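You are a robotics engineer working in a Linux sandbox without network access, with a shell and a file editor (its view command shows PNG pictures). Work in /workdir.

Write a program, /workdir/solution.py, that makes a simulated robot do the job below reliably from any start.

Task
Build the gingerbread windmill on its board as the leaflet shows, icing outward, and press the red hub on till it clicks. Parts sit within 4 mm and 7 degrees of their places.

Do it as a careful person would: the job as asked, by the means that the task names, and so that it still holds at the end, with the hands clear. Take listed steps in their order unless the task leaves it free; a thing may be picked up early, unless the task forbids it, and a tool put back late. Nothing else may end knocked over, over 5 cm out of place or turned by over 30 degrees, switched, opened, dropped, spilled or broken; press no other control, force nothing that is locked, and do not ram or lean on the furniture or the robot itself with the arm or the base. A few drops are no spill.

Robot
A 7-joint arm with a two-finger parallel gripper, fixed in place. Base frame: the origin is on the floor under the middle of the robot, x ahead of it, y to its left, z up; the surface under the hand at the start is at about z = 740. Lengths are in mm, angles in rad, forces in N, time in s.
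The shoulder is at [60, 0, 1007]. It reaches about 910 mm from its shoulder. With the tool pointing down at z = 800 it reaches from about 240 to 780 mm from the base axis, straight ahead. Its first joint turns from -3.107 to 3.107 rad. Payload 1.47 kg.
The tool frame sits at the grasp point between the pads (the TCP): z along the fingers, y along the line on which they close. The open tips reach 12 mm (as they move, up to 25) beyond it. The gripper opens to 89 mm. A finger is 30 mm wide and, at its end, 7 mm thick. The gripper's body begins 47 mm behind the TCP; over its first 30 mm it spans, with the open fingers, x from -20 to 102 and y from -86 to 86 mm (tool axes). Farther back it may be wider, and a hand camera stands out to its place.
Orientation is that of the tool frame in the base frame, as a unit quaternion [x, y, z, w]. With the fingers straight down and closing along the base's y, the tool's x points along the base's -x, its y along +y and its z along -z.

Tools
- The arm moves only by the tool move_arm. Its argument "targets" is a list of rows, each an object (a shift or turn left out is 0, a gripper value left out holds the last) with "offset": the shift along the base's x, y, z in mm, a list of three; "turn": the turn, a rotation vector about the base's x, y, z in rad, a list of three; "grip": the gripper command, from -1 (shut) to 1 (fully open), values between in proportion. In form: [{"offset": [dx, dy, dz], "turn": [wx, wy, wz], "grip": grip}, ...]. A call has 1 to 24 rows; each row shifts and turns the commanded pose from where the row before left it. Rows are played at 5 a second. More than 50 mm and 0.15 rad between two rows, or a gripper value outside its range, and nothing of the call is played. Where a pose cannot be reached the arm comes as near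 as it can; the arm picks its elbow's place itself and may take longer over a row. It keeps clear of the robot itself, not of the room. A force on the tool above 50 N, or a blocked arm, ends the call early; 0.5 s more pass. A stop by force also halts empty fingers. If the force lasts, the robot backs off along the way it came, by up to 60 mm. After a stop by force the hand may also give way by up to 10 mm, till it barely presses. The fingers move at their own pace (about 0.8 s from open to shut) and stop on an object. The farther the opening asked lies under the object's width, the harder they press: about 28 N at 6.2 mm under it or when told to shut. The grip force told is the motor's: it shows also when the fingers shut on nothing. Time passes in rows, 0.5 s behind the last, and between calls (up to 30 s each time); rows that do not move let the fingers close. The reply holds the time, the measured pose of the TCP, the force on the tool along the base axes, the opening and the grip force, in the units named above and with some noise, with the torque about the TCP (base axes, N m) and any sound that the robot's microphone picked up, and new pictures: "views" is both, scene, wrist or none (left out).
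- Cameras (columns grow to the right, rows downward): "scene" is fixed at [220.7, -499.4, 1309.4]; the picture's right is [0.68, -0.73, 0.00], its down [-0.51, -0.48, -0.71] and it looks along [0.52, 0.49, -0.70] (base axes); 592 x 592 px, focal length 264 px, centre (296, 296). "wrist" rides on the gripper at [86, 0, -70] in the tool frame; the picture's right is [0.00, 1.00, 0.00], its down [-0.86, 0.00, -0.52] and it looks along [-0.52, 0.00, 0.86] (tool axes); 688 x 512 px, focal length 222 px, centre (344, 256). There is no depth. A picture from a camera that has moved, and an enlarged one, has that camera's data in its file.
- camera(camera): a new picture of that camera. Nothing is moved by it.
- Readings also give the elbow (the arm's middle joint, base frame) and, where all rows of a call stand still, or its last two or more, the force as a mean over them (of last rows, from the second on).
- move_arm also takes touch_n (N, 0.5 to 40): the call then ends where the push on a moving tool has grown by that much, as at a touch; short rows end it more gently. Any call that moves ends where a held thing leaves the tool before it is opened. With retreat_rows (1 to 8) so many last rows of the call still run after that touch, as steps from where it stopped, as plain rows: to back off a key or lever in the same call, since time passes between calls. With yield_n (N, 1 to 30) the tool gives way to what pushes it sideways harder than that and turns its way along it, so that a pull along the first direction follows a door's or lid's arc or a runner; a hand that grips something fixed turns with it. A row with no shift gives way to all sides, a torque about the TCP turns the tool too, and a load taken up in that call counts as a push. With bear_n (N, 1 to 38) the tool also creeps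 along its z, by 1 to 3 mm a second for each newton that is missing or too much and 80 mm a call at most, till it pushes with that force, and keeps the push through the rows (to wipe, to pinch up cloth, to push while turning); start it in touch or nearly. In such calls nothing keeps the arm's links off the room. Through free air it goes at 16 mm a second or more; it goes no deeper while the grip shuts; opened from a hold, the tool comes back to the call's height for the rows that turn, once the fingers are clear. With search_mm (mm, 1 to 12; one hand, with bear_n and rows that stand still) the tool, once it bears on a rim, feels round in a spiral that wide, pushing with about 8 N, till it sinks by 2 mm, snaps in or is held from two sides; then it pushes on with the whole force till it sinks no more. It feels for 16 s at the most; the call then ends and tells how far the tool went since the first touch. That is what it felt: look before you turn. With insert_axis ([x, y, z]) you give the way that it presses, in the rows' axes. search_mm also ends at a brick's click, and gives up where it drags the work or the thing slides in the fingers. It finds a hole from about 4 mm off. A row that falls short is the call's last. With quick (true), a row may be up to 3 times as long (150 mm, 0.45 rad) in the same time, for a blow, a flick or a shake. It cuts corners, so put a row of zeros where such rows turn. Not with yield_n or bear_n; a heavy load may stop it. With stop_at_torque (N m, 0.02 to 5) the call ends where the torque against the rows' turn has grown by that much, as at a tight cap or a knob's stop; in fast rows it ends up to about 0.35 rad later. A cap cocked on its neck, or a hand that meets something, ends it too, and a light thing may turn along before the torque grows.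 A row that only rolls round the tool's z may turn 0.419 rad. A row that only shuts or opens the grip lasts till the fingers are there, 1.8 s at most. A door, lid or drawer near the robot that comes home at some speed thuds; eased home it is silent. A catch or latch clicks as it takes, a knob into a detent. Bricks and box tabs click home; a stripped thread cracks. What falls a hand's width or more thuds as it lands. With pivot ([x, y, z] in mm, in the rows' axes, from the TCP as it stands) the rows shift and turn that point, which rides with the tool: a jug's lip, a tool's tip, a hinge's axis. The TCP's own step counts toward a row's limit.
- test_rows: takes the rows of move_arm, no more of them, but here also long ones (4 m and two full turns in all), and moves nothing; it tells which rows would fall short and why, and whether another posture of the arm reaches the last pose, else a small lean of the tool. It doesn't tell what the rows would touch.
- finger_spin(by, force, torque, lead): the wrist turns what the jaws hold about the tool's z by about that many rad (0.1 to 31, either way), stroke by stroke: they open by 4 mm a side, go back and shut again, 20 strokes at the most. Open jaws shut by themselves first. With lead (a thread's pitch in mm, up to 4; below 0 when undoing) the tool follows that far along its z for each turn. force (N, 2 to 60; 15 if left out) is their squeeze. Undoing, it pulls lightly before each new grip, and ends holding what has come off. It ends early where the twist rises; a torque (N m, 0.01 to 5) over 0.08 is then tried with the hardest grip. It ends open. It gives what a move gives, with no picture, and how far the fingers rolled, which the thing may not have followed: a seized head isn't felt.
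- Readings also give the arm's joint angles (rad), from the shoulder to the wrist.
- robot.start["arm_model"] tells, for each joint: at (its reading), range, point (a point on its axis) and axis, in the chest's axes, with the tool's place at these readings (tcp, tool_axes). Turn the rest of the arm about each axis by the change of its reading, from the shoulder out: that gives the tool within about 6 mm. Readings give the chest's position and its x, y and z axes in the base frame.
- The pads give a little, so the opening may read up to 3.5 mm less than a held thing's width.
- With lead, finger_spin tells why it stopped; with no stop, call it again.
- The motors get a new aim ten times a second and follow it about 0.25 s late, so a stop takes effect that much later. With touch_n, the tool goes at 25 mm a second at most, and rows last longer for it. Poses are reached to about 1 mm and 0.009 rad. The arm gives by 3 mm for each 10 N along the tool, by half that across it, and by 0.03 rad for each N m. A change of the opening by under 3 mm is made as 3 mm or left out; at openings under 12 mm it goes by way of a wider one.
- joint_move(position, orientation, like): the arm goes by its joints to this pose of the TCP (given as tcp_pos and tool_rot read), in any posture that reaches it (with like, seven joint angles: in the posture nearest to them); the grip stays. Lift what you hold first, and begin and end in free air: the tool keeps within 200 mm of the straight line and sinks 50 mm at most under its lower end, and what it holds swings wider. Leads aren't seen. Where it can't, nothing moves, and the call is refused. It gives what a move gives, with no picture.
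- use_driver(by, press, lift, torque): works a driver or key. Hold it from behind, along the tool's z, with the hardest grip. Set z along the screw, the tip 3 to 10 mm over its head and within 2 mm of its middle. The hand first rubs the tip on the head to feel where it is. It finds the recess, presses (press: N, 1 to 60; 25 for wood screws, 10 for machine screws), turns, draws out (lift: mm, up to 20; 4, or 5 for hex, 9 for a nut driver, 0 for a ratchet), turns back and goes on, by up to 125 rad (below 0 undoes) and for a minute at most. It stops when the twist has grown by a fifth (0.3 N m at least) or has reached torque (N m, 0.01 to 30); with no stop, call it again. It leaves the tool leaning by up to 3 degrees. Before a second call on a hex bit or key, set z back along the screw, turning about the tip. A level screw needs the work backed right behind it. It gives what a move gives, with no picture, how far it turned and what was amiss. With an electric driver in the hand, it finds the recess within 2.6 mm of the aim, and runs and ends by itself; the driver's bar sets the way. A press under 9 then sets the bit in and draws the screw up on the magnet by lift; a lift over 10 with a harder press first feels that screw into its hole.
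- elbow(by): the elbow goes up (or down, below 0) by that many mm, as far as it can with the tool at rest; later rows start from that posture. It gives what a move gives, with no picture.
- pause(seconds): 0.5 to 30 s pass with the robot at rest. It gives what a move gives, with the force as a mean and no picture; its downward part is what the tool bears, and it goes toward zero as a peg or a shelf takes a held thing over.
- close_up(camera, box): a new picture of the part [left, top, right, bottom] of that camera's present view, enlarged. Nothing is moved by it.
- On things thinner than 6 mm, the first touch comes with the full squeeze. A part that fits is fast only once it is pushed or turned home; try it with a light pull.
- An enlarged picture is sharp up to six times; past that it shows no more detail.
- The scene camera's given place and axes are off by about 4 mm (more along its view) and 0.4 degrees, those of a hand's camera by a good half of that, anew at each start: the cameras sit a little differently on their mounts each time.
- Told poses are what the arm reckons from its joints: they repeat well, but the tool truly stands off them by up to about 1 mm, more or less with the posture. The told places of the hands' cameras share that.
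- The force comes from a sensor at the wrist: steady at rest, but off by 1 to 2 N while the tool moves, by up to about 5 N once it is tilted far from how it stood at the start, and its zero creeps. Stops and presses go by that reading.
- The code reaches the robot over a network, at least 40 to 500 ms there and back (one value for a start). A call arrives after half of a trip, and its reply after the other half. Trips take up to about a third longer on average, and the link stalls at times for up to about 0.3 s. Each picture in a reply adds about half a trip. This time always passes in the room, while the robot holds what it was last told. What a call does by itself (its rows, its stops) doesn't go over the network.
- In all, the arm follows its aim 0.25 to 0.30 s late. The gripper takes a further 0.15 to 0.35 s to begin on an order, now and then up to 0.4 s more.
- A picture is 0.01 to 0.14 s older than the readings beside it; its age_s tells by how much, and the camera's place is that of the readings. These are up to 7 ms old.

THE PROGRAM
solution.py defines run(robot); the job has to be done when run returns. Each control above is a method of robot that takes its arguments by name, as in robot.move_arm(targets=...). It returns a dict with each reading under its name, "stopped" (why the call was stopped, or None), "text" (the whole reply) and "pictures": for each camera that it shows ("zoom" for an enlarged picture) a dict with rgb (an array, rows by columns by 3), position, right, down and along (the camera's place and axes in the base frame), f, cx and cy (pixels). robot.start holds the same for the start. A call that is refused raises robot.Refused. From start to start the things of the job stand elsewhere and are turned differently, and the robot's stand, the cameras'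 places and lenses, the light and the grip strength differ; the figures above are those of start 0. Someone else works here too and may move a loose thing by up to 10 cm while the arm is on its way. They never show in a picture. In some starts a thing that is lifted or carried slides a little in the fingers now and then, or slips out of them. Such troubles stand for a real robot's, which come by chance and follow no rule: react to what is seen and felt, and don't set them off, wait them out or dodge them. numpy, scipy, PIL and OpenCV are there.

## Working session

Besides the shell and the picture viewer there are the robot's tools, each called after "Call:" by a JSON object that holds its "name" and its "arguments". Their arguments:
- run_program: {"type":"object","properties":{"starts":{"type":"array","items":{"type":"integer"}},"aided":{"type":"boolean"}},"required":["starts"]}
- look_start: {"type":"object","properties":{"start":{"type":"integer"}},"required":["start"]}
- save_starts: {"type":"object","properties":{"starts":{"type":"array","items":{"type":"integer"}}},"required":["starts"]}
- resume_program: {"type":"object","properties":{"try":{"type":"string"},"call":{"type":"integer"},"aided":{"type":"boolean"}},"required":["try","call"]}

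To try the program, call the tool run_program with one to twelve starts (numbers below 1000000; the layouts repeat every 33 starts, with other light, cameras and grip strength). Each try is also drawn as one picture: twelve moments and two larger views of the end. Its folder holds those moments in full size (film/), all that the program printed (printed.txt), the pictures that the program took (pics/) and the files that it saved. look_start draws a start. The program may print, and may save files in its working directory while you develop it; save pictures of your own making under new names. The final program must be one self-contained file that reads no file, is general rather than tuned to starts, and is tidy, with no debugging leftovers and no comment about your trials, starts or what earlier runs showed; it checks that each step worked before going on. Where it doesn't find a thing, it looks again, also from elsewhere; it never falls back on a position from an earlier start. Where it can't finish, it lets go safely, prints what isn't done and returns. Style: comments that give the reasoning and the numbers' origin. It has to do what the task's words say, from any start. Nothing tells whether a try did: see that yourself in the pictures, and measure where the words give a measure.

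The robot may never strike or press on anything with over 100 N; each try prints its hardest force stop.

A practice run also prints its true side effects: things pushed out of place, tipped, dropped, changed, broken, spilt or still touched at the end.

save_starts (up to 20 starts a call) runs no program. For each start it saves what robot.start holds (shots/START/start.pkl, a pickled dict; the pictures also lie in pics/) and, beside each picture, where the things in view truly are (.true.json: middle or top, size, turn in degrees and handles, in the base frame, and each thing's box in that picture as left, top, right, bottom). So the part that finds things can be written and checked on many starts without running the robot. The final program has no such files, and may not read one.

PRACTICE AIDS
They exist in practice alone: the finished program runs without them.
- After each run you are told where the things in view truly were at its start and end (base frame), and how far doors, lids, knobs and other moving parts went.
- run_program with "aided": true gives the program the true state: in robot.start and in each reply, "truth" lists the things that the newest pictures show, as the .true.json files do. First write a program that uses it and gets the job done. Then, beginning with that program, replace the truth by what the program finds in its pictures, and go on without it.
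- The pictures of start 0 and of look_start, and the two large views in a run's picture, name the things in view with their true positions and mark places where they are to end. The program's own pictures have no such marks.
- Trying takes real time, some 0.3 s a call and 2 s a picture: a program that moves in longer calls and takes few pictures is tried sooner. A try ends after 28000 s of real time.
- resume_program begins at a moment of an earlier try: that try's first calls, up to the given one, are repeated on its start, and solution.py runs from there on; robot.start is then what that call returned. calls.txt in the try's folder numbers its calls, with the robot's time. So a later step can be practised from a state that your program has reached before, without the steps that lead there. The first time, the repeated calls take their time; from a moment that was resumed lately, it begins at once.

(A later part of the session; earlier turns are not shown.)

```bash
cd /workdir; cat src/j_survey.py src/k_seats.py
```

```text
# -------------------------------------------------------- surveying the table

BOARD_TOP, TRAY_TOP = TABLE + 14, TABLE + 8
# Bearings (degrees) and distance from the shoulder of the spots from which the whole table is looked over.
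SWEEPS = ((-35, 25, 85), 400), ((115, 55, -5, -65), 480), ((-50, 10, 70), 300)
PLAIN = 0.7         # a wrong pose explains no more than some 0.6 of a part's contour


class Survey:
    """Finds the board, the trays with their parts, the leaflet and the sacks, and finds things again."""

    def __init__(self, rig):
        self.rig = rig
        self.board, self.trays, self.parts = Body("board", SOLIDS["board"], np.eye(4)), [], []
        self.astray = set()     # the parts that no rack or seat holds in a known pose

    def begin(self):
        rig, views = self.rig, []
        rig.jaws(89)
        rig.glide((shifted(rig.tool, EZ * max(1, TABLE + 370 - rig.tool[2, 3])), 45))
        for sweep in SWEEPS:
            views += self.sweep(*sweep)
            rig.things, self.trays = [self.board], []
            if self.find_board(views, rig.arm.shoulder, 900) and self.find_trays(views) and self.find_leaflet(views):
                break
        if not self.trays:
            raise Trouble("the board and the two trays were not found")
        for spot in self.likely_spots("sack", views, 2):
            self.add(Body("sack", SOLIDS["sack"], pose((*spot[:2], TABLE))))
        self.calibrate(views)

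    def add(self, part):
        self.parts.append(part)
        self.rig.things.append(part)
        return part

    def riders(self, base):
        """A tray or the board, and all that stands on it."""
        return [thing for thing in self.rig.things if thing.rides_on(base)]

    # Looking

    def sweep(self, bearings, radius):
        """Look down from 500 mm, which is above all that stands on the table."""
        rig, views = self.rig, []
        for bearing in bearings:
            spot = rig.arm.shoulder * (1, 1, 0) + level(bearing * DEG) * radius + EZ * TABLE
            if rig.visit([rig.aimed(spot, 0, -slope, 500) for slope in (6, 12, 18, 24)]):
                views.append(rig.picture())
        return views

    def look_round(self, spot, size, sides=((0, 22), (0, 0), (0, -22))):
        """Pictures of all within `size` of a spot, from some sides (slope and bank) and by the scene camera."""
        rig, views = self.rig, []
        area = spot + size * np.array(list(itertools.product((-1, 1), (-1, 1), (-0.2, 0.7))))
        for slope, bank in sides:
            if rig.visit([rig.aimed(spot, 0, slope + lean, distance, bank)
                          for distance in size + np.array([130, 230, 330]) for lean in (0, -15, 15, -30, 30, 42)], 50):
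                if not rig.held and rig.opening < 80:       # open fingers hide less
                    rig.jaws(89)
                views.append(rig.picture(area))
        return views + [rig.picture(area, rig.scene)]

    def balance(self, views):
        """The board's icing tells the colour of the light; the tints are given for icing at a grey of 185."""
        icing = np.vstack([view.rgb[view.render([self.board] + view.robot)[2] == STUFFS.index("icing")] for view in views])
        if len(icing) > 500:
            cast = np.float32(np.median(icing, 0) / 185)
            views[0].mount.white = views[0].mount.white * cast
            for view in views:
                view.rgb /= cast

    # The large things

    def find_board(self, views, centre, reach):
        rig, board, riders = self.rig, self.board, self.riders(self.board)
        chart = Chart(views, lambda view: [t for t in rig.hiding(view) if t not in riders], centre, reach, 6)
        built = [("bread", apply(t.place, t.solid.cloud[::12]), 0.2) for t in riders if t.name in ("wall", "gable")]
        for _, board.place in chart.search(board_marks() + built, BOARD_TOP, 120, 2):
            if not self.trays:
                self.balance(views)
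            if rig.fit(views, riders, {board: spread((5, 5, 1), (0, 0, 2))}).support[board] > 0.4:
                return True
        return False

    def board_stays(self, view):
        """Whether a picture shows the board where it was, if it shows enough of it."""
        before = self.board.place
        fit = self.rig.fit([view], self.riders(self.board), {self.board: spread((3, 3, 1), (0, 0, 1))})
        (shift, turn), self.board.place = gap(before, self.board.place), before
        return fit.length[self.board] < 300 or (fit.support[self.board] > 0.4 and shift < 5 and turn < 2 * DEG)

    def follow_board(self):
        """Find the board again, with all that stands on it; someone may have moved it by up to 100 mm."""
        before = self.board.place
        if not self.find_board(self.look_round(before[:3, 3], 270), before[:3, 3], 330):
            self.board.place = before
            raise Trouble("the board was not found again")

    def find_trays(self, views):
        """The two trays look much alike, so they are told apart as a pair."""
        rig = self.rig
        chart = Chart(views, rig.hiding, self.board.at()[:3, 3], 750, 8)
        found = [chart.search(tray_marks(packing), TRAY_TOP, 72, 2, 250) for packing in PACKING]
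        pair = max((p for p in itertools.product(*found) if gap(p[0][1], p[1][1])[0] > 250),
                   key=lambda p: p[0][0] + p[1][0])
        if min(score for score, _ in pair) < 0.9:
            return False
        self.trays, self.parts = [Body("tray", solid, place) for solid, (_, place) in zip(TRAYS, pair)], []
        rig.things += self.trays
        for tray, packing in zip(self.trays, PACKING):
            for kind in packing:
                self.add(Body(kind, SOLIDS[kind], rack_pose(packing, kind), tray))
        self.fit_trays(views, spread((6, 6, 1), (0, 0, 2.5)))
        return True

    def fit_trays(self, views, doubt):
        for tray in self.trays:
            self.rig.fit(views, self.riders(tray), {tray: doubt})

    def find_leaflet(self, views):
        """The leaflet stands near the board, facing the robot and in its way. From above only its foot shows."""
        rig, found = self.rig, []
        views = views + [rig.picture(camera=rig.scene)]
        self.balance(views[-1:])
        chart = Chart(views, rig.hiding, self.board.at()[:3, 3], 750, 8)
        for score, place in chart.search(leaflet_marks(), TRAY_TOP, 72, 4, 150):
            if gap(place, self.board.at())[0] < 450 and place[:3, 1] @ rig.inward(place) < 0:
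                leaflet = Body("leaflet", LEAFLET, place)
                for doubt in (1, 0.4):
                    fit = rig.fit(views, [leaflet], {leaflet: doubt * spread((15, 15, 1), (0, 0, 5))})
                if fit.support[leaflet] > 0.4:
                    found.append((score + fit.support[leaflet], leaflet))
        if found:
            rig.things.append(max(found, key=lambda f: f[0])[1])
        return bool(found)

    def calibrate(self, overview):
        """The cameras' true places: the bare board must lie still when the wrist camera sees it from all sides,
        and the scene camera must see the board and the trays where that one does."""
        rig, board = self.rig, self.board
        for _ in range(3):
            views, sides, middle = [], [], board.at()[:3, 3]
            for turn, slope, bank in ((0, 15, 0), (0, -15, 35), (90, -31, 0), (180, -31, 0), (-90, -31, 0), (0, -15, -35)):
                if rig.visit([rig.aimed(middle, turn + aside, slope + lean, distance, bank)
                              for distance in (220, 280) for aside, lean in ((0, 0), (30, 0), (-30, 0), (0, 15), (0, -15))]):
                    if len(views) in (1, 3):
                        sides += [rig.picture(apply(t.at(), t.solid.corners), rig.scene) for t in [board] + self.trays]
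                    views.append(rig.picture())
            before = board.place
            rig.fit(views, [board], {board: spread((4, 4, 1.5), (0.1, 0.1, 1)), rig.wrist: spread(2.5, 0.25)}, passes=4)
            if len(views) > 3 and all(self.board_stays(view) for view in views):
                self.balance(sides)
                self.fit_trays(overview, spread((3, 3, 0.5), (0, 0, 1)))
                known = [board] + [thing for tray in self.trays for thing in self.riders(tray)]
                if rig.fit(sides, known, {rig.scene: spread((4, 4, 6), 0.4)}).support[board] > 0.4:
                    learn_wood(overview + views, rig.things)
                    learn_wood(sides, rig.things)
                    return
            rig.wrist.place, board.place = MOUNT, before
            self.follow_board()
        raise Trouble("the board was not seen well enough to set up the cameras")

    # Loose parts

    def base_under(self, point):
        """The tray or the board that lies under a point; None for the bare table."""
        return next((base for base in self.trays + [self.board]
                     if np.all(np.abs(apply(inv(base.at()), point)[:2]) < base.solid.high[:2] + 3)), None)

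    def likely_spots(self, kind, views, count, but=None):
        """Where on the whole table a part of this kind may be."""
        hull = Hull(views, lambda view: [t for t in self.rig.hiding(view) if t is not but], kind,
                    self.board.at()[:3, 3], 750, 54, 6)
        spots = []
        while len(spots) < count and (places := hull.search(1, 0)):
            spots.append(apply(places[0], hull.solid.middle))
            hull.forget(places[0])
        return spots

    def turn_hole(self, hub, views):
        """The hub's outline is the same from either end, but its hole is a third darker than the face round it.

        Turns the hub's model the way that the pictures show, and tells whether that was needed.
        """
        ring = np.array([level(angle * DEG)[[0, 2, 1]] for angle in range(0, 360, 30)])
        other_end, votes = pose(-16 * EY, EZ * np.pi), 0
        for view, (end, sign) in itertools.product(views, ((np.eye(4), 1), (other_end, -1))):
            at = hub.at(view.tool) @ end
            facing = unit(view.camera()[:3, 3] - at[:3, 3]) @ at[:3, 1]
            pixels, depth = view.project(apply(at, np.array([2.5 * ring, 8 * ring])))
            near = view.render([thing for thing in self.rig.hiding(view) if thing is not hub])[0]
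            if facing > 0.3 and np.mean(view.inside(pixels, depth) & (view.sample(near, pixels) * depth < 1)) > 0.75:
                hole, face = np.median(view.sample(view.rgb, pixels).sum(-1), 1)
                votes += sign * facing * np.clip(0.85 - hole / face, -0.15, 0.15)
        if votes < -0.03:
            hub.place = hub.place @ other_end
        return votes < -0.03

    def best_pose(self, part, views, spot, guesses):
        """Give a part the pose round a spot that explains most of its contour. Tells how much; 0 if there is none."""
        rig, found, before = self.rig, [], part.place
        for reach in (120, 240):
            hull = Hull(views, lambda view: [t for t in rig.hiding(view) if t is not part], part.name, spot, reach, 200, 4)
            batches = [look_alikes(part.name, place) for place in hull.search(4, 25 if part.name in AXES else 9)]
            for batch in batches[:1] + [guesses] * (reach < 240) + batches[1:]:
                for part.place in batch:
                    if rig.fit(views, [part], {part: spread(4, 8)}).support[part] > 0.3:
                        fit = rig.fit(views, [part], {part: spread(2, 4)})
                        # On the house a biscuit has no colour of its own to show, so a plain guess needs none.
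                        backed_up = hull.backs(part.place) > 0.1 or (batch is guesses and fit.support[part] > PLAIN)
                        if fit.shows(part) and fit.length[part] > 60 and backed_up:
                            found.append((fit.merit(part), fit.support[part], part.place))
                if any(support > PLAIN for _, support, _ in found):
                    break
            if found:
                break
        _, support, part.place = max(found, key=lambda f: f[0], default=(0, 0, before))
        return support

    def make_out(self, part, spot, guesses=()):
        """Look for a part round a spot; where it does not show plainly, again from nearer and from other sides.
        Gives the pictures, if it is there."""
        views = self.look_round(np.r_[spot[:2], TRAY_TOP], 150)
        support = self.best_pose(part, views, spot, guesses)
        if 0 < support <= PLAIN:
            spot = apply(part.place, part.solid.middle)
            views += self.look_round(spot, 40 + np.ptp(part.solid.corners, axis=0).max() / 2, ((10, 38), (-35, 0), (10, -38)))
            support = self.best_pose(part, views, spot, [part.place])
        if support and part.name == "hub":
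            self.turn_hole(part, views)
        return views if support else None

    def locate(self, part, spot, guesses=()):
        """Find a loose part: near a spot first, then all over the table. Gives the pictures that show it."""
        part.place, part.parent = part.at(), None
        overview, sweeps, spots = [], list(SWEEPS), [spot]
        while not (views := next(filter(None, (self.make_out(part, spot, guesses) for spot in spots)), None)):
            if not sweeps:
                raise Trouble(f"a {part.name} was not found")
            overview += self.sweep(*sweeps.pop(0))
            spots, guesses = self.likely_spots(part.name, overview, 2, part), ()
        part.place = righted(part.name, part.place, self.rig.inward(part.place))
        self.astray.add(part)
        part.parent = self.base_under(apply(part.place, part.solid.middle))
        if part.parent:
            part.place = inv(part.parent.at()) @ part.place
        return views

    def check_neighbours(self, part, views):
        """A part that falls may shift others along their grooves, or fell them."""
        for other in self.parts:
            before = other.at()
            if other is not part and (other.parent or other in self.astray) and gap(before, part.at())[0] < 220:
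                place, fit = other.place, self.rig.fit(views, [other], {other: spread(2, 2)})
                shift, turn = gap(before, other.at())
                other.place = place
                if fit.length[other] > 200 and (fit.support[other] < 0.4 or shift > 4 or turn > 8 * DEG):
                    self.locate(other, apply(before, other.solid.middle),
                                [before @ pose(EX * along) for along in (0, 10, -10, 20, -20, 32, -32)])

# ------------------------------------------------------- what the leaflet shows

# pose: of the part on the board (or on a tray); out: the shift that frees it; anchors: the parts that it goes onto.
Seat = collections.namedtuple("Seat", "name kind pose out anchors tray", defaults=[None])


def pair_of(kind, make, out, anchors=()):
    """The seats of a left and a right part; `make` gives the pose for the side's sign along the board's x."""
    return [Seat(f"{side} {kind}", kind, make(sign), out, [a.replace("*", side) for a in anchors])
            for side, sign in (("left", -1), ("right", 1))]


def roof_pose(sign):
    """A roof lies on the gables' 45 degree slopes, with its eave in their notches at (56.2, 98.2)."""
    return frame((sign * 56.2, 30, 98.2), sign * EY, (-sign, 0, 1)) @ pose(-HALF * EY)


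WALLS, GABLES, FENCES = ["left wall", "right wall"], ["front gable", "back gable"], ["left fence", "right fence"]
STEPS = [
    pair_of("wall", lambda s: pose((34 * s, 30, 0), EZ * s * np.pi / 2), 7 * EZ),
    [Seat("front gable", "gable", pose((0, -6, 0)), 100 * EZ, WALLS),
     Seat("back gable", "gable", pose((0, 66, 0), EZ * np.pi), 100 * EZ, WALLS)],
    [Seat("axle", "axle", pose((0, -9.5, RIDGE)), -86 * EY, GABLES)],
    [Seat("sail", "sail", pose((0, -10.2 - COLLAR - HALF, RIDGE)), -(PIN - COLLAR) * EY, ["axle"])],
    [Seat("hub", "hub", pose((0, -10.5 - STUB, RIDGE)), -(PIN - STUB) * EY, ["axle"])],
    pair_of("roof", roof_pose, 8 * EZ, GABLES),
    [Seat("stick", "stick", pose((0, 30, 158.3)), 6 * EZ, GABLES)],
    pair_of("fork", lambda s: pose((108 * s, 45, 0)), 7 * EZ),
    pair_of("point", lambda s: pose((108 * s, 45, 0), EZ * np.pi / 2), 72 * EZ, ["* fork"]),
    pair_of("fence", lambda s: pose((103 * s, -75, 0)), 7 * EZ),
    pair_of("sack", lambda s: pose((30 * s, -82, 0)), 5 * EZ)]
SEATS = {seat.name: seat for step in STEPS for seat in step}


def resting_places(packing, kind):
    """Poses in which a tray can take a part, and how high the part has to be lifted out of each."""
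    if kind == "sack":      # two lanes between the grooves are bare on either tray
        return [(pose((x, y, 0)), 3) for x in (-110, 0, 110) for y in (0, 85)]
    places, solid = [(rack_pose(packing, kind), 14)] if kind in ("axle", "stick") and kind in packing else [], SOLIDS[kind]
    for groove, way in itertools.product(sorted(set(packing) & set(GROOVES)), (0, np.pi)):
        spot, (half, height) = pose((*packing[groove], 0), EZ * way), GROOVES[groove]
        if kind == "hub" or (kind == "stick" and half > 40 and not way):    # they lie on the edges of the two rails
            above = height + np.sqrt(solid.high[0] ** 2 - SLOT ** 2)
            places.append((spot @ pose(EZ * above, EZ * np.pi / 2) @ pose(-solid.middle), 3))
        elif kind in GROOVES and GROOVES[kind][0] < half + 8:
            places.append((spot @ pose(EZ * RESTING.get(kind, (0,))[0]), height))
            for side in (1, -1) if kind in ("wall", "roof") else ():        # these can also stand on an end
                places.append((spot @ pose(EZ * solid.high[0], EY * side * np.pi / 2) @ pose(-EZ * solid.middle[2]), height))
    return places


def twins(kind):
    """Turns after which a part looks the same (some of them, where it is round)."""
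    flips = [np.eye(4), pose(turn=EZ * np.pi)]
    quarters = [pose(turn=EY * k * np.pi / 2) for k in range(4)]
    rolls = [pose(turn=EY * a * DEG) for a in (0, 20, -20, 40, -40)]
    return dict(fork=flips, point=flips, fence=flips, axle=quarters, hub=rolls, roof=[np.eye(4), pose(74 * EZ, EY * np.pi)],
                sail=[a @ b for a in quarters for b in flips], stick=[a @ b for a in rolls[:3] for b in flips],
                sack=[pose(turn=EZ * a * DEG) for a in range(0, 360, 30)]).get(kind, flips[:1])


def righted(kind, place, toward):
    """Of the poses in which a part looks the same, that with its z axis most upward, or else toward the robot."""
    turns = [pose(turn=EY * a * DEG) for a in range(0, 360, 5)] if AXES.get(kind) == 1 else twins(kind)
    return max((place @ turn for turn in turns), key=lambda T: T[:3, 2] @ (EZ + 0.2 * toward))


def releases(kind):
    """Where, seen from its seat, a part may be let go, and what that costs."""
    if kind == "roof":
        # A finger is under the roof, so it is set into the notches steeper and falls the last bit.
        return [(0.6 * (a / 20) ** 2, pose((0, HALF, 2 * HALF * np.sin(a * DEG)), EX * a * DEG) @ pose(-HALF * EY))
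                for a in (4, 10, 15, 20, 25, 30, 36)]
    lifts = (0, 2, 4) if kind in ("stick", "point") else (0,)
    return [(0.08 * lift, pose(EZ * lift) @ twin) for lift in lifts for twin in twins(kind)]


@functools.lru_cache(maxsize=None)
def contacts(name, anchor):
    """The points of an anchor, in its own frame, that a seated part touches or nearly so."""
    seat, other = SEATS[name], SEATS[anchor]
    part = apply(inv(other.pose) @ seat.pose, SOLIDS[seat.kind].cloud)
    points = SOLIDS[other.kind].cloud
    return points[np.argsort(cKDTree(part).query(points)[0])[:40]]
```

```bash
cd /workdir; cat src/i_grasp.py; cat devh.py mk.py mk2.py s4.py s7.py sm.py off.py
```

```text
# ------------------------------------------------------- choosing the grasps


@dataclasses.dataclass(eq=False)
class Grasp:
    cost: float
    pose: np.ndarray    # of the tool in the part's frame
    width: float        # of the part between the pads
    gape: float         # of the jaws as they come and go
    depth: float        # how far the tips pass the part's top
    shut: float = 0     # the opening that a gentle grip asks for; 0 for a firm one

    def but(self, **changes):
        return dataclasses.replace(self, **changes)


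# A way to take a part or to set it down: its pose then, the shift that frees it from its rack or seat,
# and how that pose lies to the one in which it rests.
Berth = collections.namedtuple("Berth", "cost pose out offset", defaults=[np.eye(4)])
Stance = collections.namedtuple("Stance", "cost berth q")
Plan = collections.namedtuple("Plan", "cost grasp pick drop")

PLAY = 10           # the jaws stand this much wider than the part when they come and go
STANDOFF = 12       # free way left before a part or a seat, for the last look
ACROSS = pose(turn=EZ * np.pi / 2)


def pinches(solid, contact, width, plane, tilts, depths, step):
    """Grasps that close along y of `plane`, on `contact` points that lie in its x and z.

    The tool comes from above, tilted within that plane. A grasp is better the more of the contact
    the pads cover, the shorter the lever of the part's weight, and the more upright the tool.
    """
    found = []
    palm = [a[10:] for a in hand_boxes(round(width))]
    for tilt, side in itertools.product(tilts, (1, -1)):
        base = plane @ pose(turn=EY * tilt * DEG) @ frame((0, 0, 0), side * EX, -EZ)
        across, _, along = apply(inv(base), contact).T
        body = apply(inv(base), solid.cloud[::2])
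        for x, depth in itertools.product(np.arange(-90, 91, step), depths):
            strip = np.abs(across - x) < 14
            if not strip.any():
                continue
            tip = along[strip].min() + depth
            tcp = np.array([x, 0, tip - reach_of_tips(width)])
            covered = strip & (along < tip - 1)
            if covered.any() and box_distance(*palm, body - tcp) > 5:
                lever = np.linalg.norm((contact[covered].mean(0) - contact.mean(0))[:2])
                off_centre = across[covered].mean() - x
                # The camera sees the part's foot better when the tilt brings the camera down.
                cost = (0.5 * (tilt / 45) ** 2 + 0.3 * (lever / 50) ** 2 + 0.3 * (off_centre / 10) ** 2
                        + 0.004 * max(-side * tilt, 0))
                top = body[np.abs(body[:, 0] - x) < 20, 2].min()
                found.append((covered.sum(), cost, base @ pose(tcp), tip - top))
    most = max(f[0] for f in found)
    return sorted((Grasp(cost + 1.5 * (1 - n / most) ** 2, T, width, width + PLAY, depth)
                   for n, cost, T, depth in found if n > 0.18 * most), key=lambda g: g.cost)


@functools.lru_cache(maxsize=None)
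def face_points(solid):
    """Points all over the middle plane of a biscuit."""
    loops = [np.float32(loop[:, [0, 2]]) for loop in next(f for f in solid.faces if f[1][1] < -0.99)[0]]
    grid = patch(*np.c_[solid.low, solid.high][[0, 2]], step=2)[:, :2]
    return np.array([(x, 0, z) for x, z in grid if sum(cv2.pointPolygonTest(p, (x, z), False) > 0 for p in loops) == 1])


def face_grasps(kind, tilts, depths, step):
    return pinches(SOLIDS[kind], face_points(SOLIDS[kind]), 2 * HALF, FLAT, tilts, depths, step)


def sack_grasps(tilts, depths):
    """Marzipan keeps a dent from 7 N on. It gives 1 mm for each newton, and a sack weighs a sixth of that."""
    return [grasp.but(shut=26.9) for grasp in pinches(SOLIDS["sack"], np.linspace(3 * EZ, 20 * EZ, 18), 28, FLAT, tilts, depths, 5)]


def axis_grasps(kind, tilts, depths, step, roll=0):
    ends, width = dict(axle=((-COLLAR, 0), 24), hub=((-15, 0), 24), stick=((-50, 50), 16))[kind]
    axis = np.linspace(*ends, 30)[:, None] * EY
    return pinches(SOLIDS[kind], axis, width, pose(turn=EY * roll * DEG) @ ACROSS, tilts, depths, step)


def hub_end_grasps(tilts, depths):
    disc = patch((-12, 12), (-12, 12), step=1.5)[:, [0, 2, 1]]
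    disc = disc[np.linalg.norm(disc, axis=1) < 11] - 8 * EY
    return pinches(SOLIDS["hub"], disc, 16, pose(-8 * EY), tilts, depths, 30)


def shallow_grasps(plane, width, gape, tilts, cost):
    """Grasps that reach 6 mm under the origin of a plane; leaning pads get there with a corner only."""
    for side, tilt in itertools.product((1, -1), np.radians(tilts)):
        corner = (2 * (np.tan(tilt) - 1 / np.tan(tilt)) if tilt else 0, 0, -6)     # centres the pads' triangle
        tool = plane @ pose(corner, EY * tilt) @ frame((-15 * np.sign(tilt), 0, reach_of_tips(width)), side * EX, -EZ)
        yield Grasp(cost + 0.5 * tilt ** 4, tool, width, gape, 6 / np.cos(tilt))


# Where two edges of a biscuit face away from each other: their middle (x, z), their slope and how far apart they are.
# Walls and gables are too wide for the jaws, so there the fingers go into the slots.
RIMS = dict(wall=[(x, z, 0, width) for z in (59, 66, 80) for x, width in ((0, 63.5), (47.6, 14.75), (-47.6, 14.75))],
            gable=[(x, z, 0, width) for z in (40.5, 33.5) for x, width in ((0, 59.5), (46.6, 16.75), (-46.6, 16.75))],
            roof=[(x, 37, 90, 74) for x in (0, -15, 15, -30, 30)],
            fork=[(0, 30, 0, 54), (0, 52, 0, 40), (0, 5, 0, 60), (8.6, 36, 90, 72), (-8.6, 36, 90, 72)],
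            point=[(0, 30, 0, 54), (0, 52, 0, 40), (0, 5, 0, 60)],
            fence=[(0, z, 0, 66) for z in (18, 9, 27)] + [(x, 21.5, 90, 43) for x in (9, -9, 27, -27)],
            sail=[(r * np.sin(a * DEG), r * np.cos(a * DEG), a, 28) for a in (45, 135, 225, 315) for r in (38, 55)])


def edge_grasps(kind):
    """Grasps for a biscuit that lies flat, on either face.

    Edge to edge it is soft, and keeps a dent from 7 N on; asking for 2 mm less than its width gives 4 to 5 N.
    """
    found, solid = [], SOLIDS[kind]
    for (x, z, slope, width), face in itertools.product(RIMS[kind], (EY, -EY)):
        plane = pose((x, 0, z), EY * slope * DEG) @ frame(face * HALF, EZ, face)
        lever = apply(inv(plane), face_points(solid).mean(0))[:2]
        gape = width + (2 * (SLOT - HALF) if kind in ("wall", "gable") else 6)
        for grasp in shallow_grasps(plane, width, gape, range(-60, 61, 15), 1 + np.sum((lever / (28, 60)) ** 2)):
            if box_distance(*(boxes[:4] for boxes in hand_boxes(round(width))), apply(inv(grasp.pose), solid.cloud)) > -0.5:
                found.append(grasp.but(shut=width - 2))
    return found


def shoves(solid, way, upward):
    """Poses of the shut jaws 3 mm behind a flat biscuit, to push it one way: by their flat side or their narrow one."""
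    face, found = EY * np.sign(upward), []
    way = unit(way * (1, 0, 1))
    plane = frame(face_points(solid).mean(0) + face * HALF, way, face)
    along, across, _ = apply(inv(plane), solid.cloud).T
    for aside, (turn, half) in itertools.product((0, 15, -15), ((np.eye(4), 15), (ACROSS, 7))):
        if (strip := np.abs(across - aside) < 22 - half).any():
            behind = plane @ pose((along[strip].min() - half - 3, aside, 0)) @ turn
            found += shallow_grasps(behind, 0, 0, range(-45, 46, 15), abs(aside) / 15 + half / 15)
    return sorted(found, key=lambda g: g.cost)


@functools.lru_cache(maxsize=None)
def grasps_of(kind):
    """The usual grasps come from above: on a biscuit's faces, and across a round part's axis."""
    if kind == "sack":
        return sack_grasps(range(0, 61, 10), (7, 10, 13, 16))
    if kind in GROOVES:
        return face_grasps(kind, range(-60, 61, 15), (14, 19, 24, 30), 10)
    depths, step = dict(axle=((8, 13), 3), hub=((9, 14), 3), stick=((3.5, 5, 8), 15))[kind]
    return axis_grasps(kind, range(-40, 41, 10), depths, step)


@functools.lru_cache(maxsize=None)
def all_grasps_of(kind):
    """With them, those for a part that has fallen: from all other sides, less deep and with less play."""
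    if kind == "sack":
        spare = sack_grasps(range(45, 181, 15), (4, 8, 13))
    elif kind in GROOVES:
        spare = face_grasps(kind, range(75, 286, 15), (14, 24), 20) + face_grasps(kind, range(0, 360, 15), (9,), 20)
    else:
        spare = [grasp for roll in (range(-45, 46, 15) if kind == "axle" else (0,))
                 for grasp in axis_grasps(kind, range(-90, 91, 18), (2.5, 7), 15 if kind == "stick" else 6, roll)]
    if kind == "axle":      # by its tail
        spare += pinches(SOLIDS[kind], np.linspace(2, 40, 20)[:, None] * EY, 10, ACROSS, (0, 30, -30), (3,), 6)
    spare += hub_end_grasps((0, 10, -10), (6, 7.5, 9)) if kind == "hub" else []
    spare = [grasp.but(cost=grasp.cost + 0.5, gape=grasp.width + 6) for grasp in spare]
    return sorted(grasps_of(kind) + spare + (edge_grasps(kind) if kind in GROOVES else []), key=lambda g: g.cost)


def backed(tool, grasp):
    """The tool drawn back along its fingers till they are clear of the part."""
    return tool @ pose(-EZ * (grasp.depth + STANDOFF))


class End:
    """One end of a carry. Tells how well each grasp serves there, and keeps what it has worked out."""

    def __init__(self, rig, berths, but):
        self.rig, self.berths, self.reachable, self.best = rig, berths, {}, {}
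        cloud = rig.cloud(but)
        distance = np.linalg.norm(cloud - berths[0].pose[:3, 3], axis=1)
        self.coarse = cloud[::4]
        self.near = np.vstack([cloud[distance < 130], self.coarse[(distance[::4] >= 130) & (distance[::4] < 400)]])

    def reach(self, grasps):
        """Find the berths at which the arm can come, go and free the part, the easiest first."""
        grasps, arm = [g for g in grasps if g not in self.reachable], self.rig.arm
        pairs = list(itertools.product(grasps, self.berths))
        if not pairs:
            return
        tools = np.array([berth.pose @ grasp.pose for grasp, berth in pairs])
        boxes = map(np.array, zip(*(hand_boxes(round(grasp.gape)) for grasp, _ in pairs)))
        above, q, cost = lowest(tools, *boxes) > TABLE, np.zeros((len(pairs), 7)), np.full(len(pairs), np.inf)
        q[above], cost[above] = arm.postures(tools[above])
        for others in ([backed(T, grasp) for T, (grasp, _) in zip(tools, pairs)],
                       [shifted(T, berth.out) for T, (_, berth) in zip(tools, pairs)]):
            alive = np.flatnonzero(np.isfinite(cost))
            if len(alive):
                there, reached = arm.follow(np.array(others)[alive], q[alive])
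                steady = reached & (np.abs(there - q[alive]).max(1) < 1)
                cost[alive] = np.where(steady, np.maximum(cost[alive], arm.strain(there)), np.inf)
        found = [Stance(c + berth.cost, berth, posture) for c, (_, berth), posture in zip(cost, pairs, q)]
        for k, grasp in enumerate(grasps):
            self.reachable[grasp] = sorted(found[k * len(self.berths):][:len(self.berths)], key=lambda s: s.cost)

    def least(self, grasp):
        return self.reachable[grasp][0].cost

    def stance(self, grasp):
        """The cheapest stance once tight places and past failures are paid for; it costs infinity if there is none."""
        if grasp not in self.best:
            best = Stance(np.inf, None, None)
            for stance in self.reachable[grasp]:
                if stance.cost >= best.cost:
                    break
                room = self.room(grasp, stance.berth)
                cost = stance.cost + 0.8 * (1 - room / 6) ** 2 + 2 * self.rig.failures(stance.berth.pose @ grasp.pose)
                if room >= 0.7 and cost < best.cost and self.rig.arm_room(stance.q[None], self.coarse) > 12:
                    best = stance._replace(cost=cost)
            self.best[grasp] = best
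        return self.best[grasp]

    def serving(self, grasps):
        """Those of the grasps that can be used here, the best first."""
        self.reach(grasps)
        return sorted((g for g in grasps if self.stance(g).berth), key=lambda g: g.cost)

    def room(self, grasp, berth):
        tool, room = berth.pose @ grasp.pose, 6
        for T, opening in ([(tool, grasp.gape), (tool, grasp.width)]
                           + [(between(tool, backed(tool, grasp), s), grasp.gape) for s in (0.5, 1)]
                           + [(shifted(tool, berth.out * s), grasp.width) for s in (0.3, 0.6, 1)]):
            room = self.rig.hand_room(T, opening, self.near, enough=room)
            if room < 0.7:
                break
        return room


def plan(grasps, pick, drop):
    """The cheapest grasp that serves at both ends; the plan costs infinity if there is none."""
    best = Plan(np.inf, None, None, None)
    for first in range(0, len(grasps), 12):
        # Savings of under 0.3 are not worth a longer search.
        batch = [g for g in grasps[first:first + 12] if g.cost < best.cost - 0.3]
        pick.reach(batch)
        drop.reach(batch)
        for grasp in batch:
            if grasp.cost + pick.least(grasp) + drop.least(grasp) < best.cost:
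                if grasp.cost + pick.least(grasp) + drop.stance(grasp).cost < best.cost:
                    here, there = pick.stance(grasp), drop.stance(grasp)
                    best = min(best, Plan(grasp.cost + here.cost + there.cost, grasp, here, there), key=lambda p: p.cost)
    return best

# ======== development harness (not part of the final program)
import pickle, time, base64, traceback, re, zlib
from PIL import Image
np.set_printoptions(precision=2, suppress=True, linewidth=200)
DEV = dict(n=0, fits=0, t=0, save=True)

class Spy:
    def __init__(s, robot): s.r = robot; s.start = robot.start; s.Refused = robot.Refused
    def __getattr__(s, name):
        f = getattr(s.r, name)
        def call(**k):
            r = f(**k); DEV['n'] += 1; DEV['t'] = r.get('t', DEV['t']); DEV['last'] = r
            txt = [l for l in r['text'].split('\n') if not re.match(r'(t|tcp_pos|tool_rot|ft_force|torque|opening|finger_force|joint angles|elbow|chest \w+):', l)]
            extra = set(r) - {'t', 'tcp_pos', 'tool_rot', 'ft_force', 'torque', 'opening', 'finger_force', 'joint angles', 'elbow', 'chest position', 'chest axes', 'stopped', 'text', 'pictures', 'mean force', 'truth', 'taken', "joints allow a turn about the tool's z of"}
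            extra = {k for k in extra if 'times' not in k and 'stopped in' not in k}
            if extra: print('   #%d %s keys' % (DEV['n'], name), {k: r[k] for k in extra})
            if DEV.get('text'): print('   #%d %s t %.1f' % (DEV['n'], name, DEV['t']), [l for l in txt if not re.match('mean force|joints allow', l)])
            if 'ft_force' in r and name not in ('close_up', 'camera'):
                F = np.array(r['ft_force'])
                odd = [l for l in txt if re.search('sound|click|thud|crack|short|stop|left|slid', l, re.I)]
                if r['stopped'] or odd or np.linalg.norm(F) > 3 or DEV.get('all'):
                    print('   #%d %s F' % (DEV['n'], name), F, 'open %.1f' % r['opening'], ' | '.join(odd or [str(r['stopped'])]).replace('the force on the tool changed by as much as was asked', 'TOUCH@').split('@')[0][:150])
< truncated 19 characters >r
        return call

def overlay(fit, vi):
    v = fit.views[vi]; im = np.clip(v.rgb, 0, 255).astype(np.uint8).copy()
    for p in fit.probes:
        if p.view is v and hasattr(p, 'trust'):
            for px, t, c in zip(p.pixels, p.trust, p.contour):
                cv2.circle(im, tuple(np.round(px * 8).astype(int)), 6, ((0, 255, 0) if c else (0, 255, 255)) if t > .15 else (255, 0, 255), -1, cv2.LINE_AA, 3)
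    return im

_fit = Rig.fit
def fit_(self, views, seen, free, **o):
    was = {b: b.place for b in free}; t = time.process_time()
    DEV['fits'] += 1
    again = len(seen) == 1 and len(views) > 2 and DEV.get('lastviews') is views; DEV['lastviews'] = views
    save = DEV['save'] and not again
    if save: keep_fit('fit%03d.pkl' % DEV['fits'], self, views, seen, free)
    f = _fit(self, views, seen, free, **o)
    d = lambda b: ' '.join('%.1f' % x for x in twist(inv(was[b]) @ b.place) * [1, 1, 1, 57.3, 57.3, 57.3])
    main = set(free) | {seen[0]}
    big = lambda b: np.abs(twist(inv(was[b]) @ b.place) * [1, 1, 1, 57.3, 57.3, 57.3]).max() > .9
    if not again or f.support[seen[0]] > .45: print('  fit%d #%d' % (DEV['fits'], DEV['n']), '; '.join('%s[%s]' % (b.name, d(b)) for b in free if big(b) or b.name == 'hold' or b is seen[0]), '| sup', ' '.join('%s %.2f/%d c%.2f' % (b.name, f.support[b], f.length[b], f.cover[b]) for b in seen[:2]), '%.1fs' % (time.process_time() - t))
    if save and views: Image.fromarray(np.hstack([np.pad(overlay(f, k), ((0, 592 - views[k].size[1]), (0, 0), (0, 0))) for k in range(len(views))[-3:]])).save('fit%03d.jpg' % DEV['fits'], quality=88)
    return f
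Rig.fit = fit_

def solid_key(b):
    s = b.solid
    for k, v in list(SOLIDS.items()) + [('tray0', TRAYS[0]), ('tray1', TRAYS[1]), ('leaflet', LEAFLET)]:
        if v is s: return k
    return b.name if s is not None else None

def keep_fit(name, rig, views, seen, free):
    B = list(dict.fromkeys(rig.things + list(seen) + list(free) + [rig.hold, rig.wrist, rig.scene]))
    ix = lambda b: b if b is None or b is HAND else B.index(b)
    pickle.dump(dict(bodies=[(b.name, solid_key(b), b.place, ix(b.parent)) for b in B], things=[ix(b) for b in rig.things], seen=[ix(b) for b in seen], free={ix(b): s for b, s in free.items()},
                     views=[(cv2.imencode('.jpg', np.clip(v.rgb * .7, 0, 255).astype(np.uint8), [1, 97, cv2.IMWRITE_JPEG_SAMPLING_FACTOR, cv2.IMWRITE_JPEG_SAMPLING_FACTOR_444])[1], v.f, v.centre, ix(v.mount), v.tool, [(b.solid.faces, b.parent) for b in v.robot]) for v in views]), open(name, 'wb'))

def dump(job):
    rig = job.rig; ix = lambda b: None if b is None else rig.things.index(b)
    sv = job.survey
    return dict(n=DEV['n'], start={k: v for k, v in DEV['start'].items() if k in ('arm_model', 'chest position', 'chest axes')},
                wood={c.name: np.float16(c.not_wood) for c in (rig.wrist, rig.scene)}, cams={c.name: (c.f, c.size, c.place, c.white) for c in (rig.wrist, rig.scene)},
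                things=[(b.name, solid_key(b), b.place, ix(b.parent)) for b in rig.things], board=ix(sv.board),
                trays=[ix(b) for b in sv.trays], parts=[ix(b) for b in sv.parts], built={k: ix(b) for k, b in job.built.items()}, sounds=rig.sounds, astray=[ix(b) for b in sv.astray], slid=job.slid,
                thin={ix(b): b.solid.high[1] / SOLIDS[b.name].high[1] for b in sv.parts if b.solid is not SOLIDS[b.name]})

def restore(robot, S):
    st = dict(robot.start); st.update(S['start']); st['pictures'] = {n: dict(f=c[0], cx=c[1][0] / 2, cy=c[1][1] / 2, rgb=np.zeros((c[1][1], c[1][0], 3), np.uint8), position=EX, right=EX, along=EZ) for n, c in S['cams'].items()}
    robot.start = DEV['start'] = st; job = Job(robot); rig = job.rig; sv = job.survey; DEV['n'] = S['n']
    so = dict(SOLIDS, tray0=TRAYS[0], tray1=TRAYS[1], leaflet=LEAFLET)
    T = rig.things = [Body(n, so[k], p) for n, k, p, _ in S['things']]
    for b, (_, _, _, par) in zip(T, S['things']): b.parent = None if par is None else T[par]
    for c in (rig.wrist, rig.scene): c.place, c.white = S['cams'][c.name][2:]
    for c in (rig.wrist, rig.scene): c.not_wood = np.float32(S.get('wood', {}).get(c.name, c.not_wood))
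    sv.board = T[S['board']]
    sv.trays, sv.parts, job.built = [T[i] for i in S['trays']], [T[i] for i in S['parts']], {k: T[i] for k, i in S['built'].items()}
    sv.astray = {T[i] for i in S.get('astray', [])}; job.slid = S.get('slid', np.eye(4))
    for i, k in S.get('thin', {}).items(): T[i].solid = T[i].solid.thinned(k)
    rig.sounds = S.get('sounds', ['snap'] if 'left roof' in job.built else [])
    return job

def wrap(cls, name, say):
    f = getattr(cls, name)
    def g(self, *a, **k):
        msg = say(self, *a, **k)
        if msg: print(msg)
        return f(self, *a, **k)
    setattr(cls, name, g)

def at_choose(job, seats):
    if job.rig.held is None:
        job.rig.read(job.rig.robot.pause(seconds=0.5)); job.rig.settled = True
        pickle.dump(dump(job), open('state_%d.pkl' % DEV['n'], 'wb'))
    return '== %s at call %d t %.0f' % (seats[0].name if len(seats) == 1 else seats[0].kind, DEV['n'], DEV['t'])
wrap(Job, 'choose', at_choose)
tl = lambda T: np.degrees(np.arccos(np.clip(-T[2, 2], -1, 1)))
wrap(Job, 'take', lambda j, part, g, s, *a: ' take %s w%.0f g %.2f at %s depth %.0f cost %.2f tilt %.0f q %s' % (part.name, g.width, g.cost, g.pose[:3, 3], g.depth, s.cost, tl(s.berth.pose @ g.pose), s.q))
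wrap(Job, 'put', lambda j, seat, g, s, *a: ' put %s cost %.2f tilt %.0f q %s' % (seat.name, s.cost, tl(s.berth.pose @ g.pose), s.q))

wrap(Job, 'shove', lambda j, part, g, s: ' SHOVE %s %s tilt %.0f' % (part.name, s.berth.out, tl(s.berth.pose @ g.pose)))
wrap(Job, 'present', lambda j, seat: ' PRESENT')
_adv = Job.advance
def adv(j, *a):
    left = _adv(j, *a); print('   left %.1f open %.1f' % (left, j.rig.opening)); return left
Job.advance = adv
_co = Job.close_on
def co_(j, g, least):
    r = _co(j, g, least)
    if g.shut: print('   gentle %.1f open %.1f grip %.1f %s' % (g.shut, j.rig.opening, j.rig.grip, r))
    return r
Job.close_on = co_
wrap(Job, 'slide_board', lambda j, seat: ' SLIDE BOARD for %s #%d' % (seat.name, DEV['n']))
_loc = Survey.locate
def loc_(s, p, *a):
    r = _loc(s, p, *a); T = p.at(); print('   found at', apply(T, p.solid.middle).round(), 'y', T[:3, 1], 'z', T[:3, 2], p.parent and p.parent.name); return r
Survey.locate = loc_
def inject(job, when):
    "dev only: let go part way through a swing"
    rig = job.rig; sw = Rig.swing; seen = collections.Counter(); rnd = np.random.default_rng(int(rig.tool[0, 3] * 100) + len(STATE))
    def swing(s, goal, q, depth=0):
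        p = s.held
        if p and depth == 0 and gap(s.tool, goal)[0] > 120 and not seen[p]:
            seen[p] += 1
            if when(p, rnd):
                mid = s.q + (q - s.q) * rnd.uniform(.1, .9); sw(s, s.arm.forward(mid[None])[0][0], mid)
                print(' INJECT drop', p.name, apply(p.at(s.tool), p.solid.middle).round()); w = s.opening
                s.robot.move_arm(targets=[dict(grip=(w + 22) / 44.5 - 1)] + [{}] * 4); s.jaws(0)
        sw(s, goal, q, depth)
    Rig.swing = swing
def report(job):
    out = []
    for n, p in job.built.items():
        d = inv(SEATS[n].pose) @ p.place
        out.append('%s %s %.0f' % (n, (SEATS[n].pose[:3, :3] @ (apply(d, p.solid.middle) - p.solid.middle)).round(1), gap(d, np.eye(4))[1] / DEG))
    print('BUILT', '; '.join(out).replace('  ', ' '))
_run = globals().get('run')
_Job = Job
wrap(Survey, 'locate', lambda s, p, spot, *a: ' LOCATE %s near %s #%d' % (p.name, spot.round(), DEV['n']))
wrap(Survey, 'follow_board', lambda s: ' FOLLOW BOARD #%d' % DEV['n'])
wrap(Job, 'inspect', lambda j: at_choose(j, [SEATS['stick']._replace(name='inspect')]))
def run(robot):
    global Job
    robot = Spy(robot); DEV['start'] = robot.start
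    job = restore(robot, pickle.loads(zlib.decompress(base64.b64decode(STATE)))) if STATE else _Job(robot)
    DEV['job'] = job
    if STATE: job.survey.begin = lambda: None
    def whole():
        global Job
        Job = lambda r: job
        _run(robot)
    try:
        script(job, whole)
    except Exception:
        try: job.rig.picture(); job.rig.picture(apply(job.board.at(), job.board.solid.corners * 2), job.rig.scene); job.rig.picture(None, job.rig.scene)
        except Exception: pass
        print('\n'.join(l for l in traceback.format_exc().split('\n') if '~~' not in l and '^^' not in l)[-900:])
    report(job)
    print('END call', DEV['n'], 't', DEV['t'])
    for l in SUMMARY[-12:]: _print(l)
    _print(' ' * max(0, 2600 - sum(len(l) for l in SUMMARY[-12:])))
SUMMARY = []; _print = print
def print(*a):
    s = ' '.join(str(x) for x in a); _print(s)
    if re.match('Trying|Giving|Not done|The |END|Traceback', s): SUMMARY.append(s[:100] if s[:5] != 'Trace' else s[-500:])
# mk.py script.py [state.pkl] : build a development solution.py
import sys,glob,base64,zlib
s=''.join(open(f).read() for f in sorted(glob.glob('/workdir/src/[a-w]_*.py')))
st=base64.b64encode(zlib.compress(open(sys.argv[2],'rb').read())).decode() if len(sys.argv)>2 else ''
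open('/workdir/solution.py','w').write(s+open('/workdir/devh.py').read()+'\nSTATE = %r\n'%st+open(sys.argv[1]).read())
# mk2.py "start:kinds[:dropkinds]" ... : build a dev solution that does only some steps, with injected drops
import sys,subprocess,pickle,os
from tl import start
P=[]
for a in sys.argv[1:]:
    if a.endswith('.pkl'): continue
    n,k,*d=a.split(':'); P.append((start(int(n))['tcp_pos'] if n!='*' else [0,0,0],k.split(','),(d[0] if d else k).split(',')))
open('s7_.py','w').write('PLAN = %r\nSEED = %d\n'%([(list(map(float,p)),k,d) for p,k,d in P],int(os.environ.get('SEED',0)))+open('s7.py').read())
subprocess.run(['python3','mk.py','s7_.py']+[a for a in sys.argv[1:] if a.endswith('.pkl')])
def script(job, whole):
    whole()
NAMES = dict(wall='wall', gable='gable', roof='roof', fork='forked', point='pointed', fence='fence', sail='sail', axle='axle', hub='hub', stick='stick', sack='sack')
def tell_truth(job, part):
    if 'truth' not in DEV['start']: return
    c = apply(part.at(job.rig.tool), part.solid.middle); T = [t for t in DEV.get('truth', []) if NAMES[part.name] in t['name'] and 'board' not in t['name']]
    if T:
        t = min(T, key=lambda t: np.linalg.norm(t['centre'] - c)); print('   TRUE', t['centre'], t['size'], 'yaw', t['yaw'], 'tilt', t['tilt'], t['foot_top_z'], 'est', c.round())
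def script(job, whole):
    rig = job.rig
    _, kinds, drops = min(PLAN, key=lambda p: np.linalg.norm(np.subtract(p[0], DEV['start']['tcp_pos'])))
    rnd = np.random.default_rng(int(abs(rig.tool[0, 3]) * 10) + SEED); done = collections.Counter()
    pic = Rig.view
    def view(s, *a):
        if DEV.get('last') and DEV['last'].get('truth'): DEV['truth'] = DEV['last']['truth']
        return pic(s, *a)
    Rig.view = view
    loc = Survey.locate
    def loc2(s, p, *a):
        try: return loc(s, p, *a)
        finally: tell_truth(job, p)
    Survey.locate = loc2
    put = Job.put
    def put2(j, seat, g, st):
        p = rig.held
        if (p.name in drops or 'all' in drops) and not done[p] and not (seat.tray and p.name == 'hub' and rnd.random() < .5):
            done[p] += 1; way = rnd.uniform(45, 130)
            goal = shifted(st.berth.pose, st.berth.out) @ g.pose; chain = rig.perches(rig.tool, rig.q, rig.cloud()[::3])
            n = min(int(way / 45), len(chain) - 1, 3); rig.follow(chain[1:n + 1])
            if way > 180:
                T = shifted(rig.tool, unit((goal - rig.tool)[:3, 3] * (1, 1, 0)) * rnd.uniform(20, 200))
                if rig.free([between(rig.tool, T, s) for s in (.3, .6, 1)], 10): rig.glide((T, 25))
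            c = apply(p.at(rig.tool), p.solid.middle); ax = p.at(rig.tool)[:3, 0]
            for _ in range(9):
                T = pose(c + rnd.normal(0, 8, 3), ax * rnd.choice([-1, 1]) * rnd.uniform(.3, .6) + rnd.normal(0, .1, 3)) @ pose(-c) @ rig.tool
                if rig.free([T], 3) and rig.arm.follow(T[None], rig.q[None].copy())[1][0]: rig.glide((T, 25)); break
            print(' INJECT drop', p.name, apply(p.at(rig.tool), p.solid.middle).round()); w = rig.opening
            rig.robot.move_arm(targets=[dict(grip=(w + 12) / 44.5 - 1)] + [{}] * 4); rig.jaws(0)
            raise Dropped('the %s (still between the fingers?)' % rig.let_go().name)
        put(j, seat, g, st); tell_truth(job, p)
    Job.put = put2
    job.survey.begin()
    global STEPS
    ALL = STEPS
    for step in ALL:
        if step[0].kind in kinds or 'all' in kinds:
            STEPS = [step]
            try: job.build()
            except Trouble as e:
                print('Giving up:', e); job.withdraw()
            except Exception:
                print('\n'.join(l for l in traceback.format_exc().split('\n') if '~~' not in l and '^^' not in l)[-900:]); job.withdraw()
    job.withdraw()
# sm.py run_dirs : short logs (only steps with something unusual)
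import sys,re
for d in sys.argv[1:]:
    print('###',d); blocks=re.split(r'(?m)^(?===)',open(d+'/printed.txt').read()); quiet=[]
    for b in blocks:
        L=[l for l in b.split('\n') if l.strip() and not l.startswith('  fit') and not (re.match(r'   #\d+ \w+ F',l) and not re.search('heard|blocked|left the|force on|short',l)) and 'keys' not in l]
        odd=[l for l in L if re.search(r'Trying|Giving|SHOVE|PRESENT|LOCATE|FOLLOW|SLIDE|INJECT|Trace|Error|Not done|gentle|heard: (?!snap)|left (\d\d|[2-9])|BUILT',l)]
        if b.startswith('==') and not odd: quiet.append(L[0].split(' at ')[0][3:].replace(' ','_')); continue
        if quiet: print('ok:',' '.join(quiet)); quiet=[]
        for l in L:
            if l.startswith('END'): print(l); break
            l=re.sub(r' q \[.*','',l); l=re.sub(r'\s+',' ',l)
            if l.startswith('BUILT'):
                bad=[p for p in l[6:].split('; ') if p and max(abs(float(x)) for x in re.search(r'\[(.*)\]',p)[1].split())>2]
                l='BUILT %d, >2mm: %s'%(l.count('['),'; '.join(bad))
            print(l[:200])
# offline job from a saved state: J(run, n)
from fake import *
def J(d,n):
    S=pickle.load(open('runs/%s/state_%d.pkl'%(d,n),'rb')); F=Fake(int(d.split('start')[1])%33); job=Job(F); F.job=job; rig=job.rig; sv=job.survey
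    so=dict(SOLIDS,tray0=TRAYS[0],tray1=TRAYS[1],leaflet=LEAFLET)
    T=rig.things=[Body(n,so[k],p) for n,k,p,_ in S['things']]
    for b,(_,_,_,par) in zip(T,S['things']): b.parent=None if par is None else T[par]
    sv.board=T[S['board']]; sv.trays,sv.parts,job.built=[T[i] for i in S['trays']],[T[i] for i in S['parts']],{k:T[i] for k,i in S['built'].items()}
    sv.astray={T[i] for i in S.get('astray',[])}
    return job
def blockers(job,part,tool,opening):
    return sorted((round(job.rig.hand_room(tool,opening,apply(t.at(),t.solid.cloud),enough=6),1),t.name) for t in job.rig.things if t is not part)[:2]
```

```bash
cd /workdir; cat runs/046_start17/printed.txt | head -40; cat runs/046_start17/calls.txt | cut -c1-260 | head -60
```

```text
  fit1 #11 board[0.6 -2.2 -3.6 0.0 0.0 0.0] | sup board 0.64/7710 c0.94 0.4s
  fit2 #11 tray[0.9 0.5 -3.6 -0.0 -0.0 1.2] | sup tray 0.51/6400 c0.94 gable 0.63/1641 c0.74 2.0s
  fit3 #11 tray[5.8 1.5 -2.3 -0.0 -0.0 2.3] | sup tray 0.61/4375 c0.97 gable 0.50/664 c0.67 1.3s
  fit4 #12 leaflet[3.1 21.0 0.4 -0.0 -0.0 -0.9] | sup leaflet 0.59/2864 c0.96 0.8s
  fit5 #12 leaflet[-0.2 -0.2 0.2 -0.0 -0.0 0.0] | sup leaflet 0.60/2864 c0.96 0.7s
   #16 move_arm keys {'out of reach, approached as far as the arm can': "row 1 (row 1: the arm would meet the robot's body; short by 24.0 mm and 0.07 rad)"}
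   #16 move_arm F [ 0.  -0.3 -0.4] open 88.8 out of reach, approached as far as the arm can: row 1 (row 1: the arm would meet the robot's body; short by 24.0 mm and 0.07 rad)
   #17 move_arm keys {'out of reach, approached as far as the arm can': "row 2 (row 2: the arm would meet the robot's body; short by 3.0 mm and 0.0 rad)"}
   #17 move_arm F [ 0.1 -0.3 -0.1] open 88.8 out of reach, approached as far as the arm can: row 2 (row 2: the arm would meet the robot's body; short by 3.0 mm and 0.0 rad)
   #18 move_arm keys {'out of reach, approached as far as the arm can': "row 1 (row 1: the arm would meet the robot's body; short by 11.0 mm and 0.017 rad)"}
   #18 move_arm F [-0.1 -0.1  0.2] open 88.8 out of reach, approached as far as the arm can: row 1 (row 1: the arm would meet the robot's body; short by 11.0 mm and 0.017 rad)
   #19 move_arm keys {'out of reach, approached as far as the arm can': "row 1 (row 1: the arm would meet the robot's body; short by 4.0 mm and 0.0 rad)"}
   #19 move_arm F [ 0.  -0.1  0. ] open 88.8 out of reach, approached as far as the arm can: row 1 (row 1: the arm would meet the robot's body; short by 4.0 mm and 0.0 rad)
   #20 joint_move keys {'stops so far': '1, the hardest at 69 N'}
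   #20 joint_move F [ 1.  -1.3  5.1] open 88.0 stops so far: 1, the hardest at 69 N | stopped: the force on the tool passed its limit at 69 N (the readings are from after the stop); the commanded p
   #21 pause keys {'stops so far': '1, the hardest at 69 N'}
   #21 pause F [ 0.4 -1.5  4.7] open 88.4 stops so far: 1, the hardest at 69 N
s)
  File "solution.py", line 1739, in calibrate
    if rig.visit([rig.aimed(middle, turn + aside, slope + lean, distance, bank)
                  for distance in (220, 280) for aside, lean in ((0, 0), (30, 0), (-30, 0), (0, 15), (0, -15))]):
  File "solution.py", line 1077, in visit
    self.travel(tools[k], q[k])
  File "solution.py", line 1038, in travel
    self.swing(*ends[j])
  File "solution.py", line 1061, in swing
    self.swing(self.arm.forward(half[None])[0][0], half, depth + 1)
  File "solution.py", line 1061, in swing
    self.swing(self.arm.forward(half[None])[0][0], half, depth + 1)
  File "solution.py", line 1066, in swing
    raise Trouble(f"the arm was stopped on its way ({self.stopped})")
<run_path>.Trouble: the arm was stopped on its way (the force on the tool passed its limit at 69 N (the readings are from after the stop); the commanded pose is now the measured one)

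BUILT 
END call 24 t 55.0
END call 24 t 55.0
                                                                                                                                                                                                                                                                                                                                                                                                                                                                                                                                                                                                                                                                                                                                                                                                                                                                                                                                                                                                                                                                                                                                                                                                                                                                                                                                                                                                                                                                                                                                                                                                                                                                                                                                                                                                                                                                                                                                                                                                                                                                                                                                                                                                                                                                                                                                                                                                                                                   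                                                                                                                                                                                                                                   
1 0.9 s move_arm
2 2.2 s move_arm
3 6.3 s joint_move
4 7.6 s pause
5 7.9 s camera
6 11.1 s joint_move
7 12.4 s pause
8 12.8 s camera
9 16.0 s joint_move
10 17.3 s pause
11 17.7 s camera
12 25.8 s camera
13 39.8 s joint_move
14 42.0 s joint_move
15 44.9 s move_arm
16 46.2 s move_arm
17 48.8 s move_arm
18 50.2 s move_arm
19 51.4 s move_arm
20 53.7 s joint_move
21 55.0 s pause
22 55.4 s camera
23 55.9 s close_up
24 56.4 s camera
```

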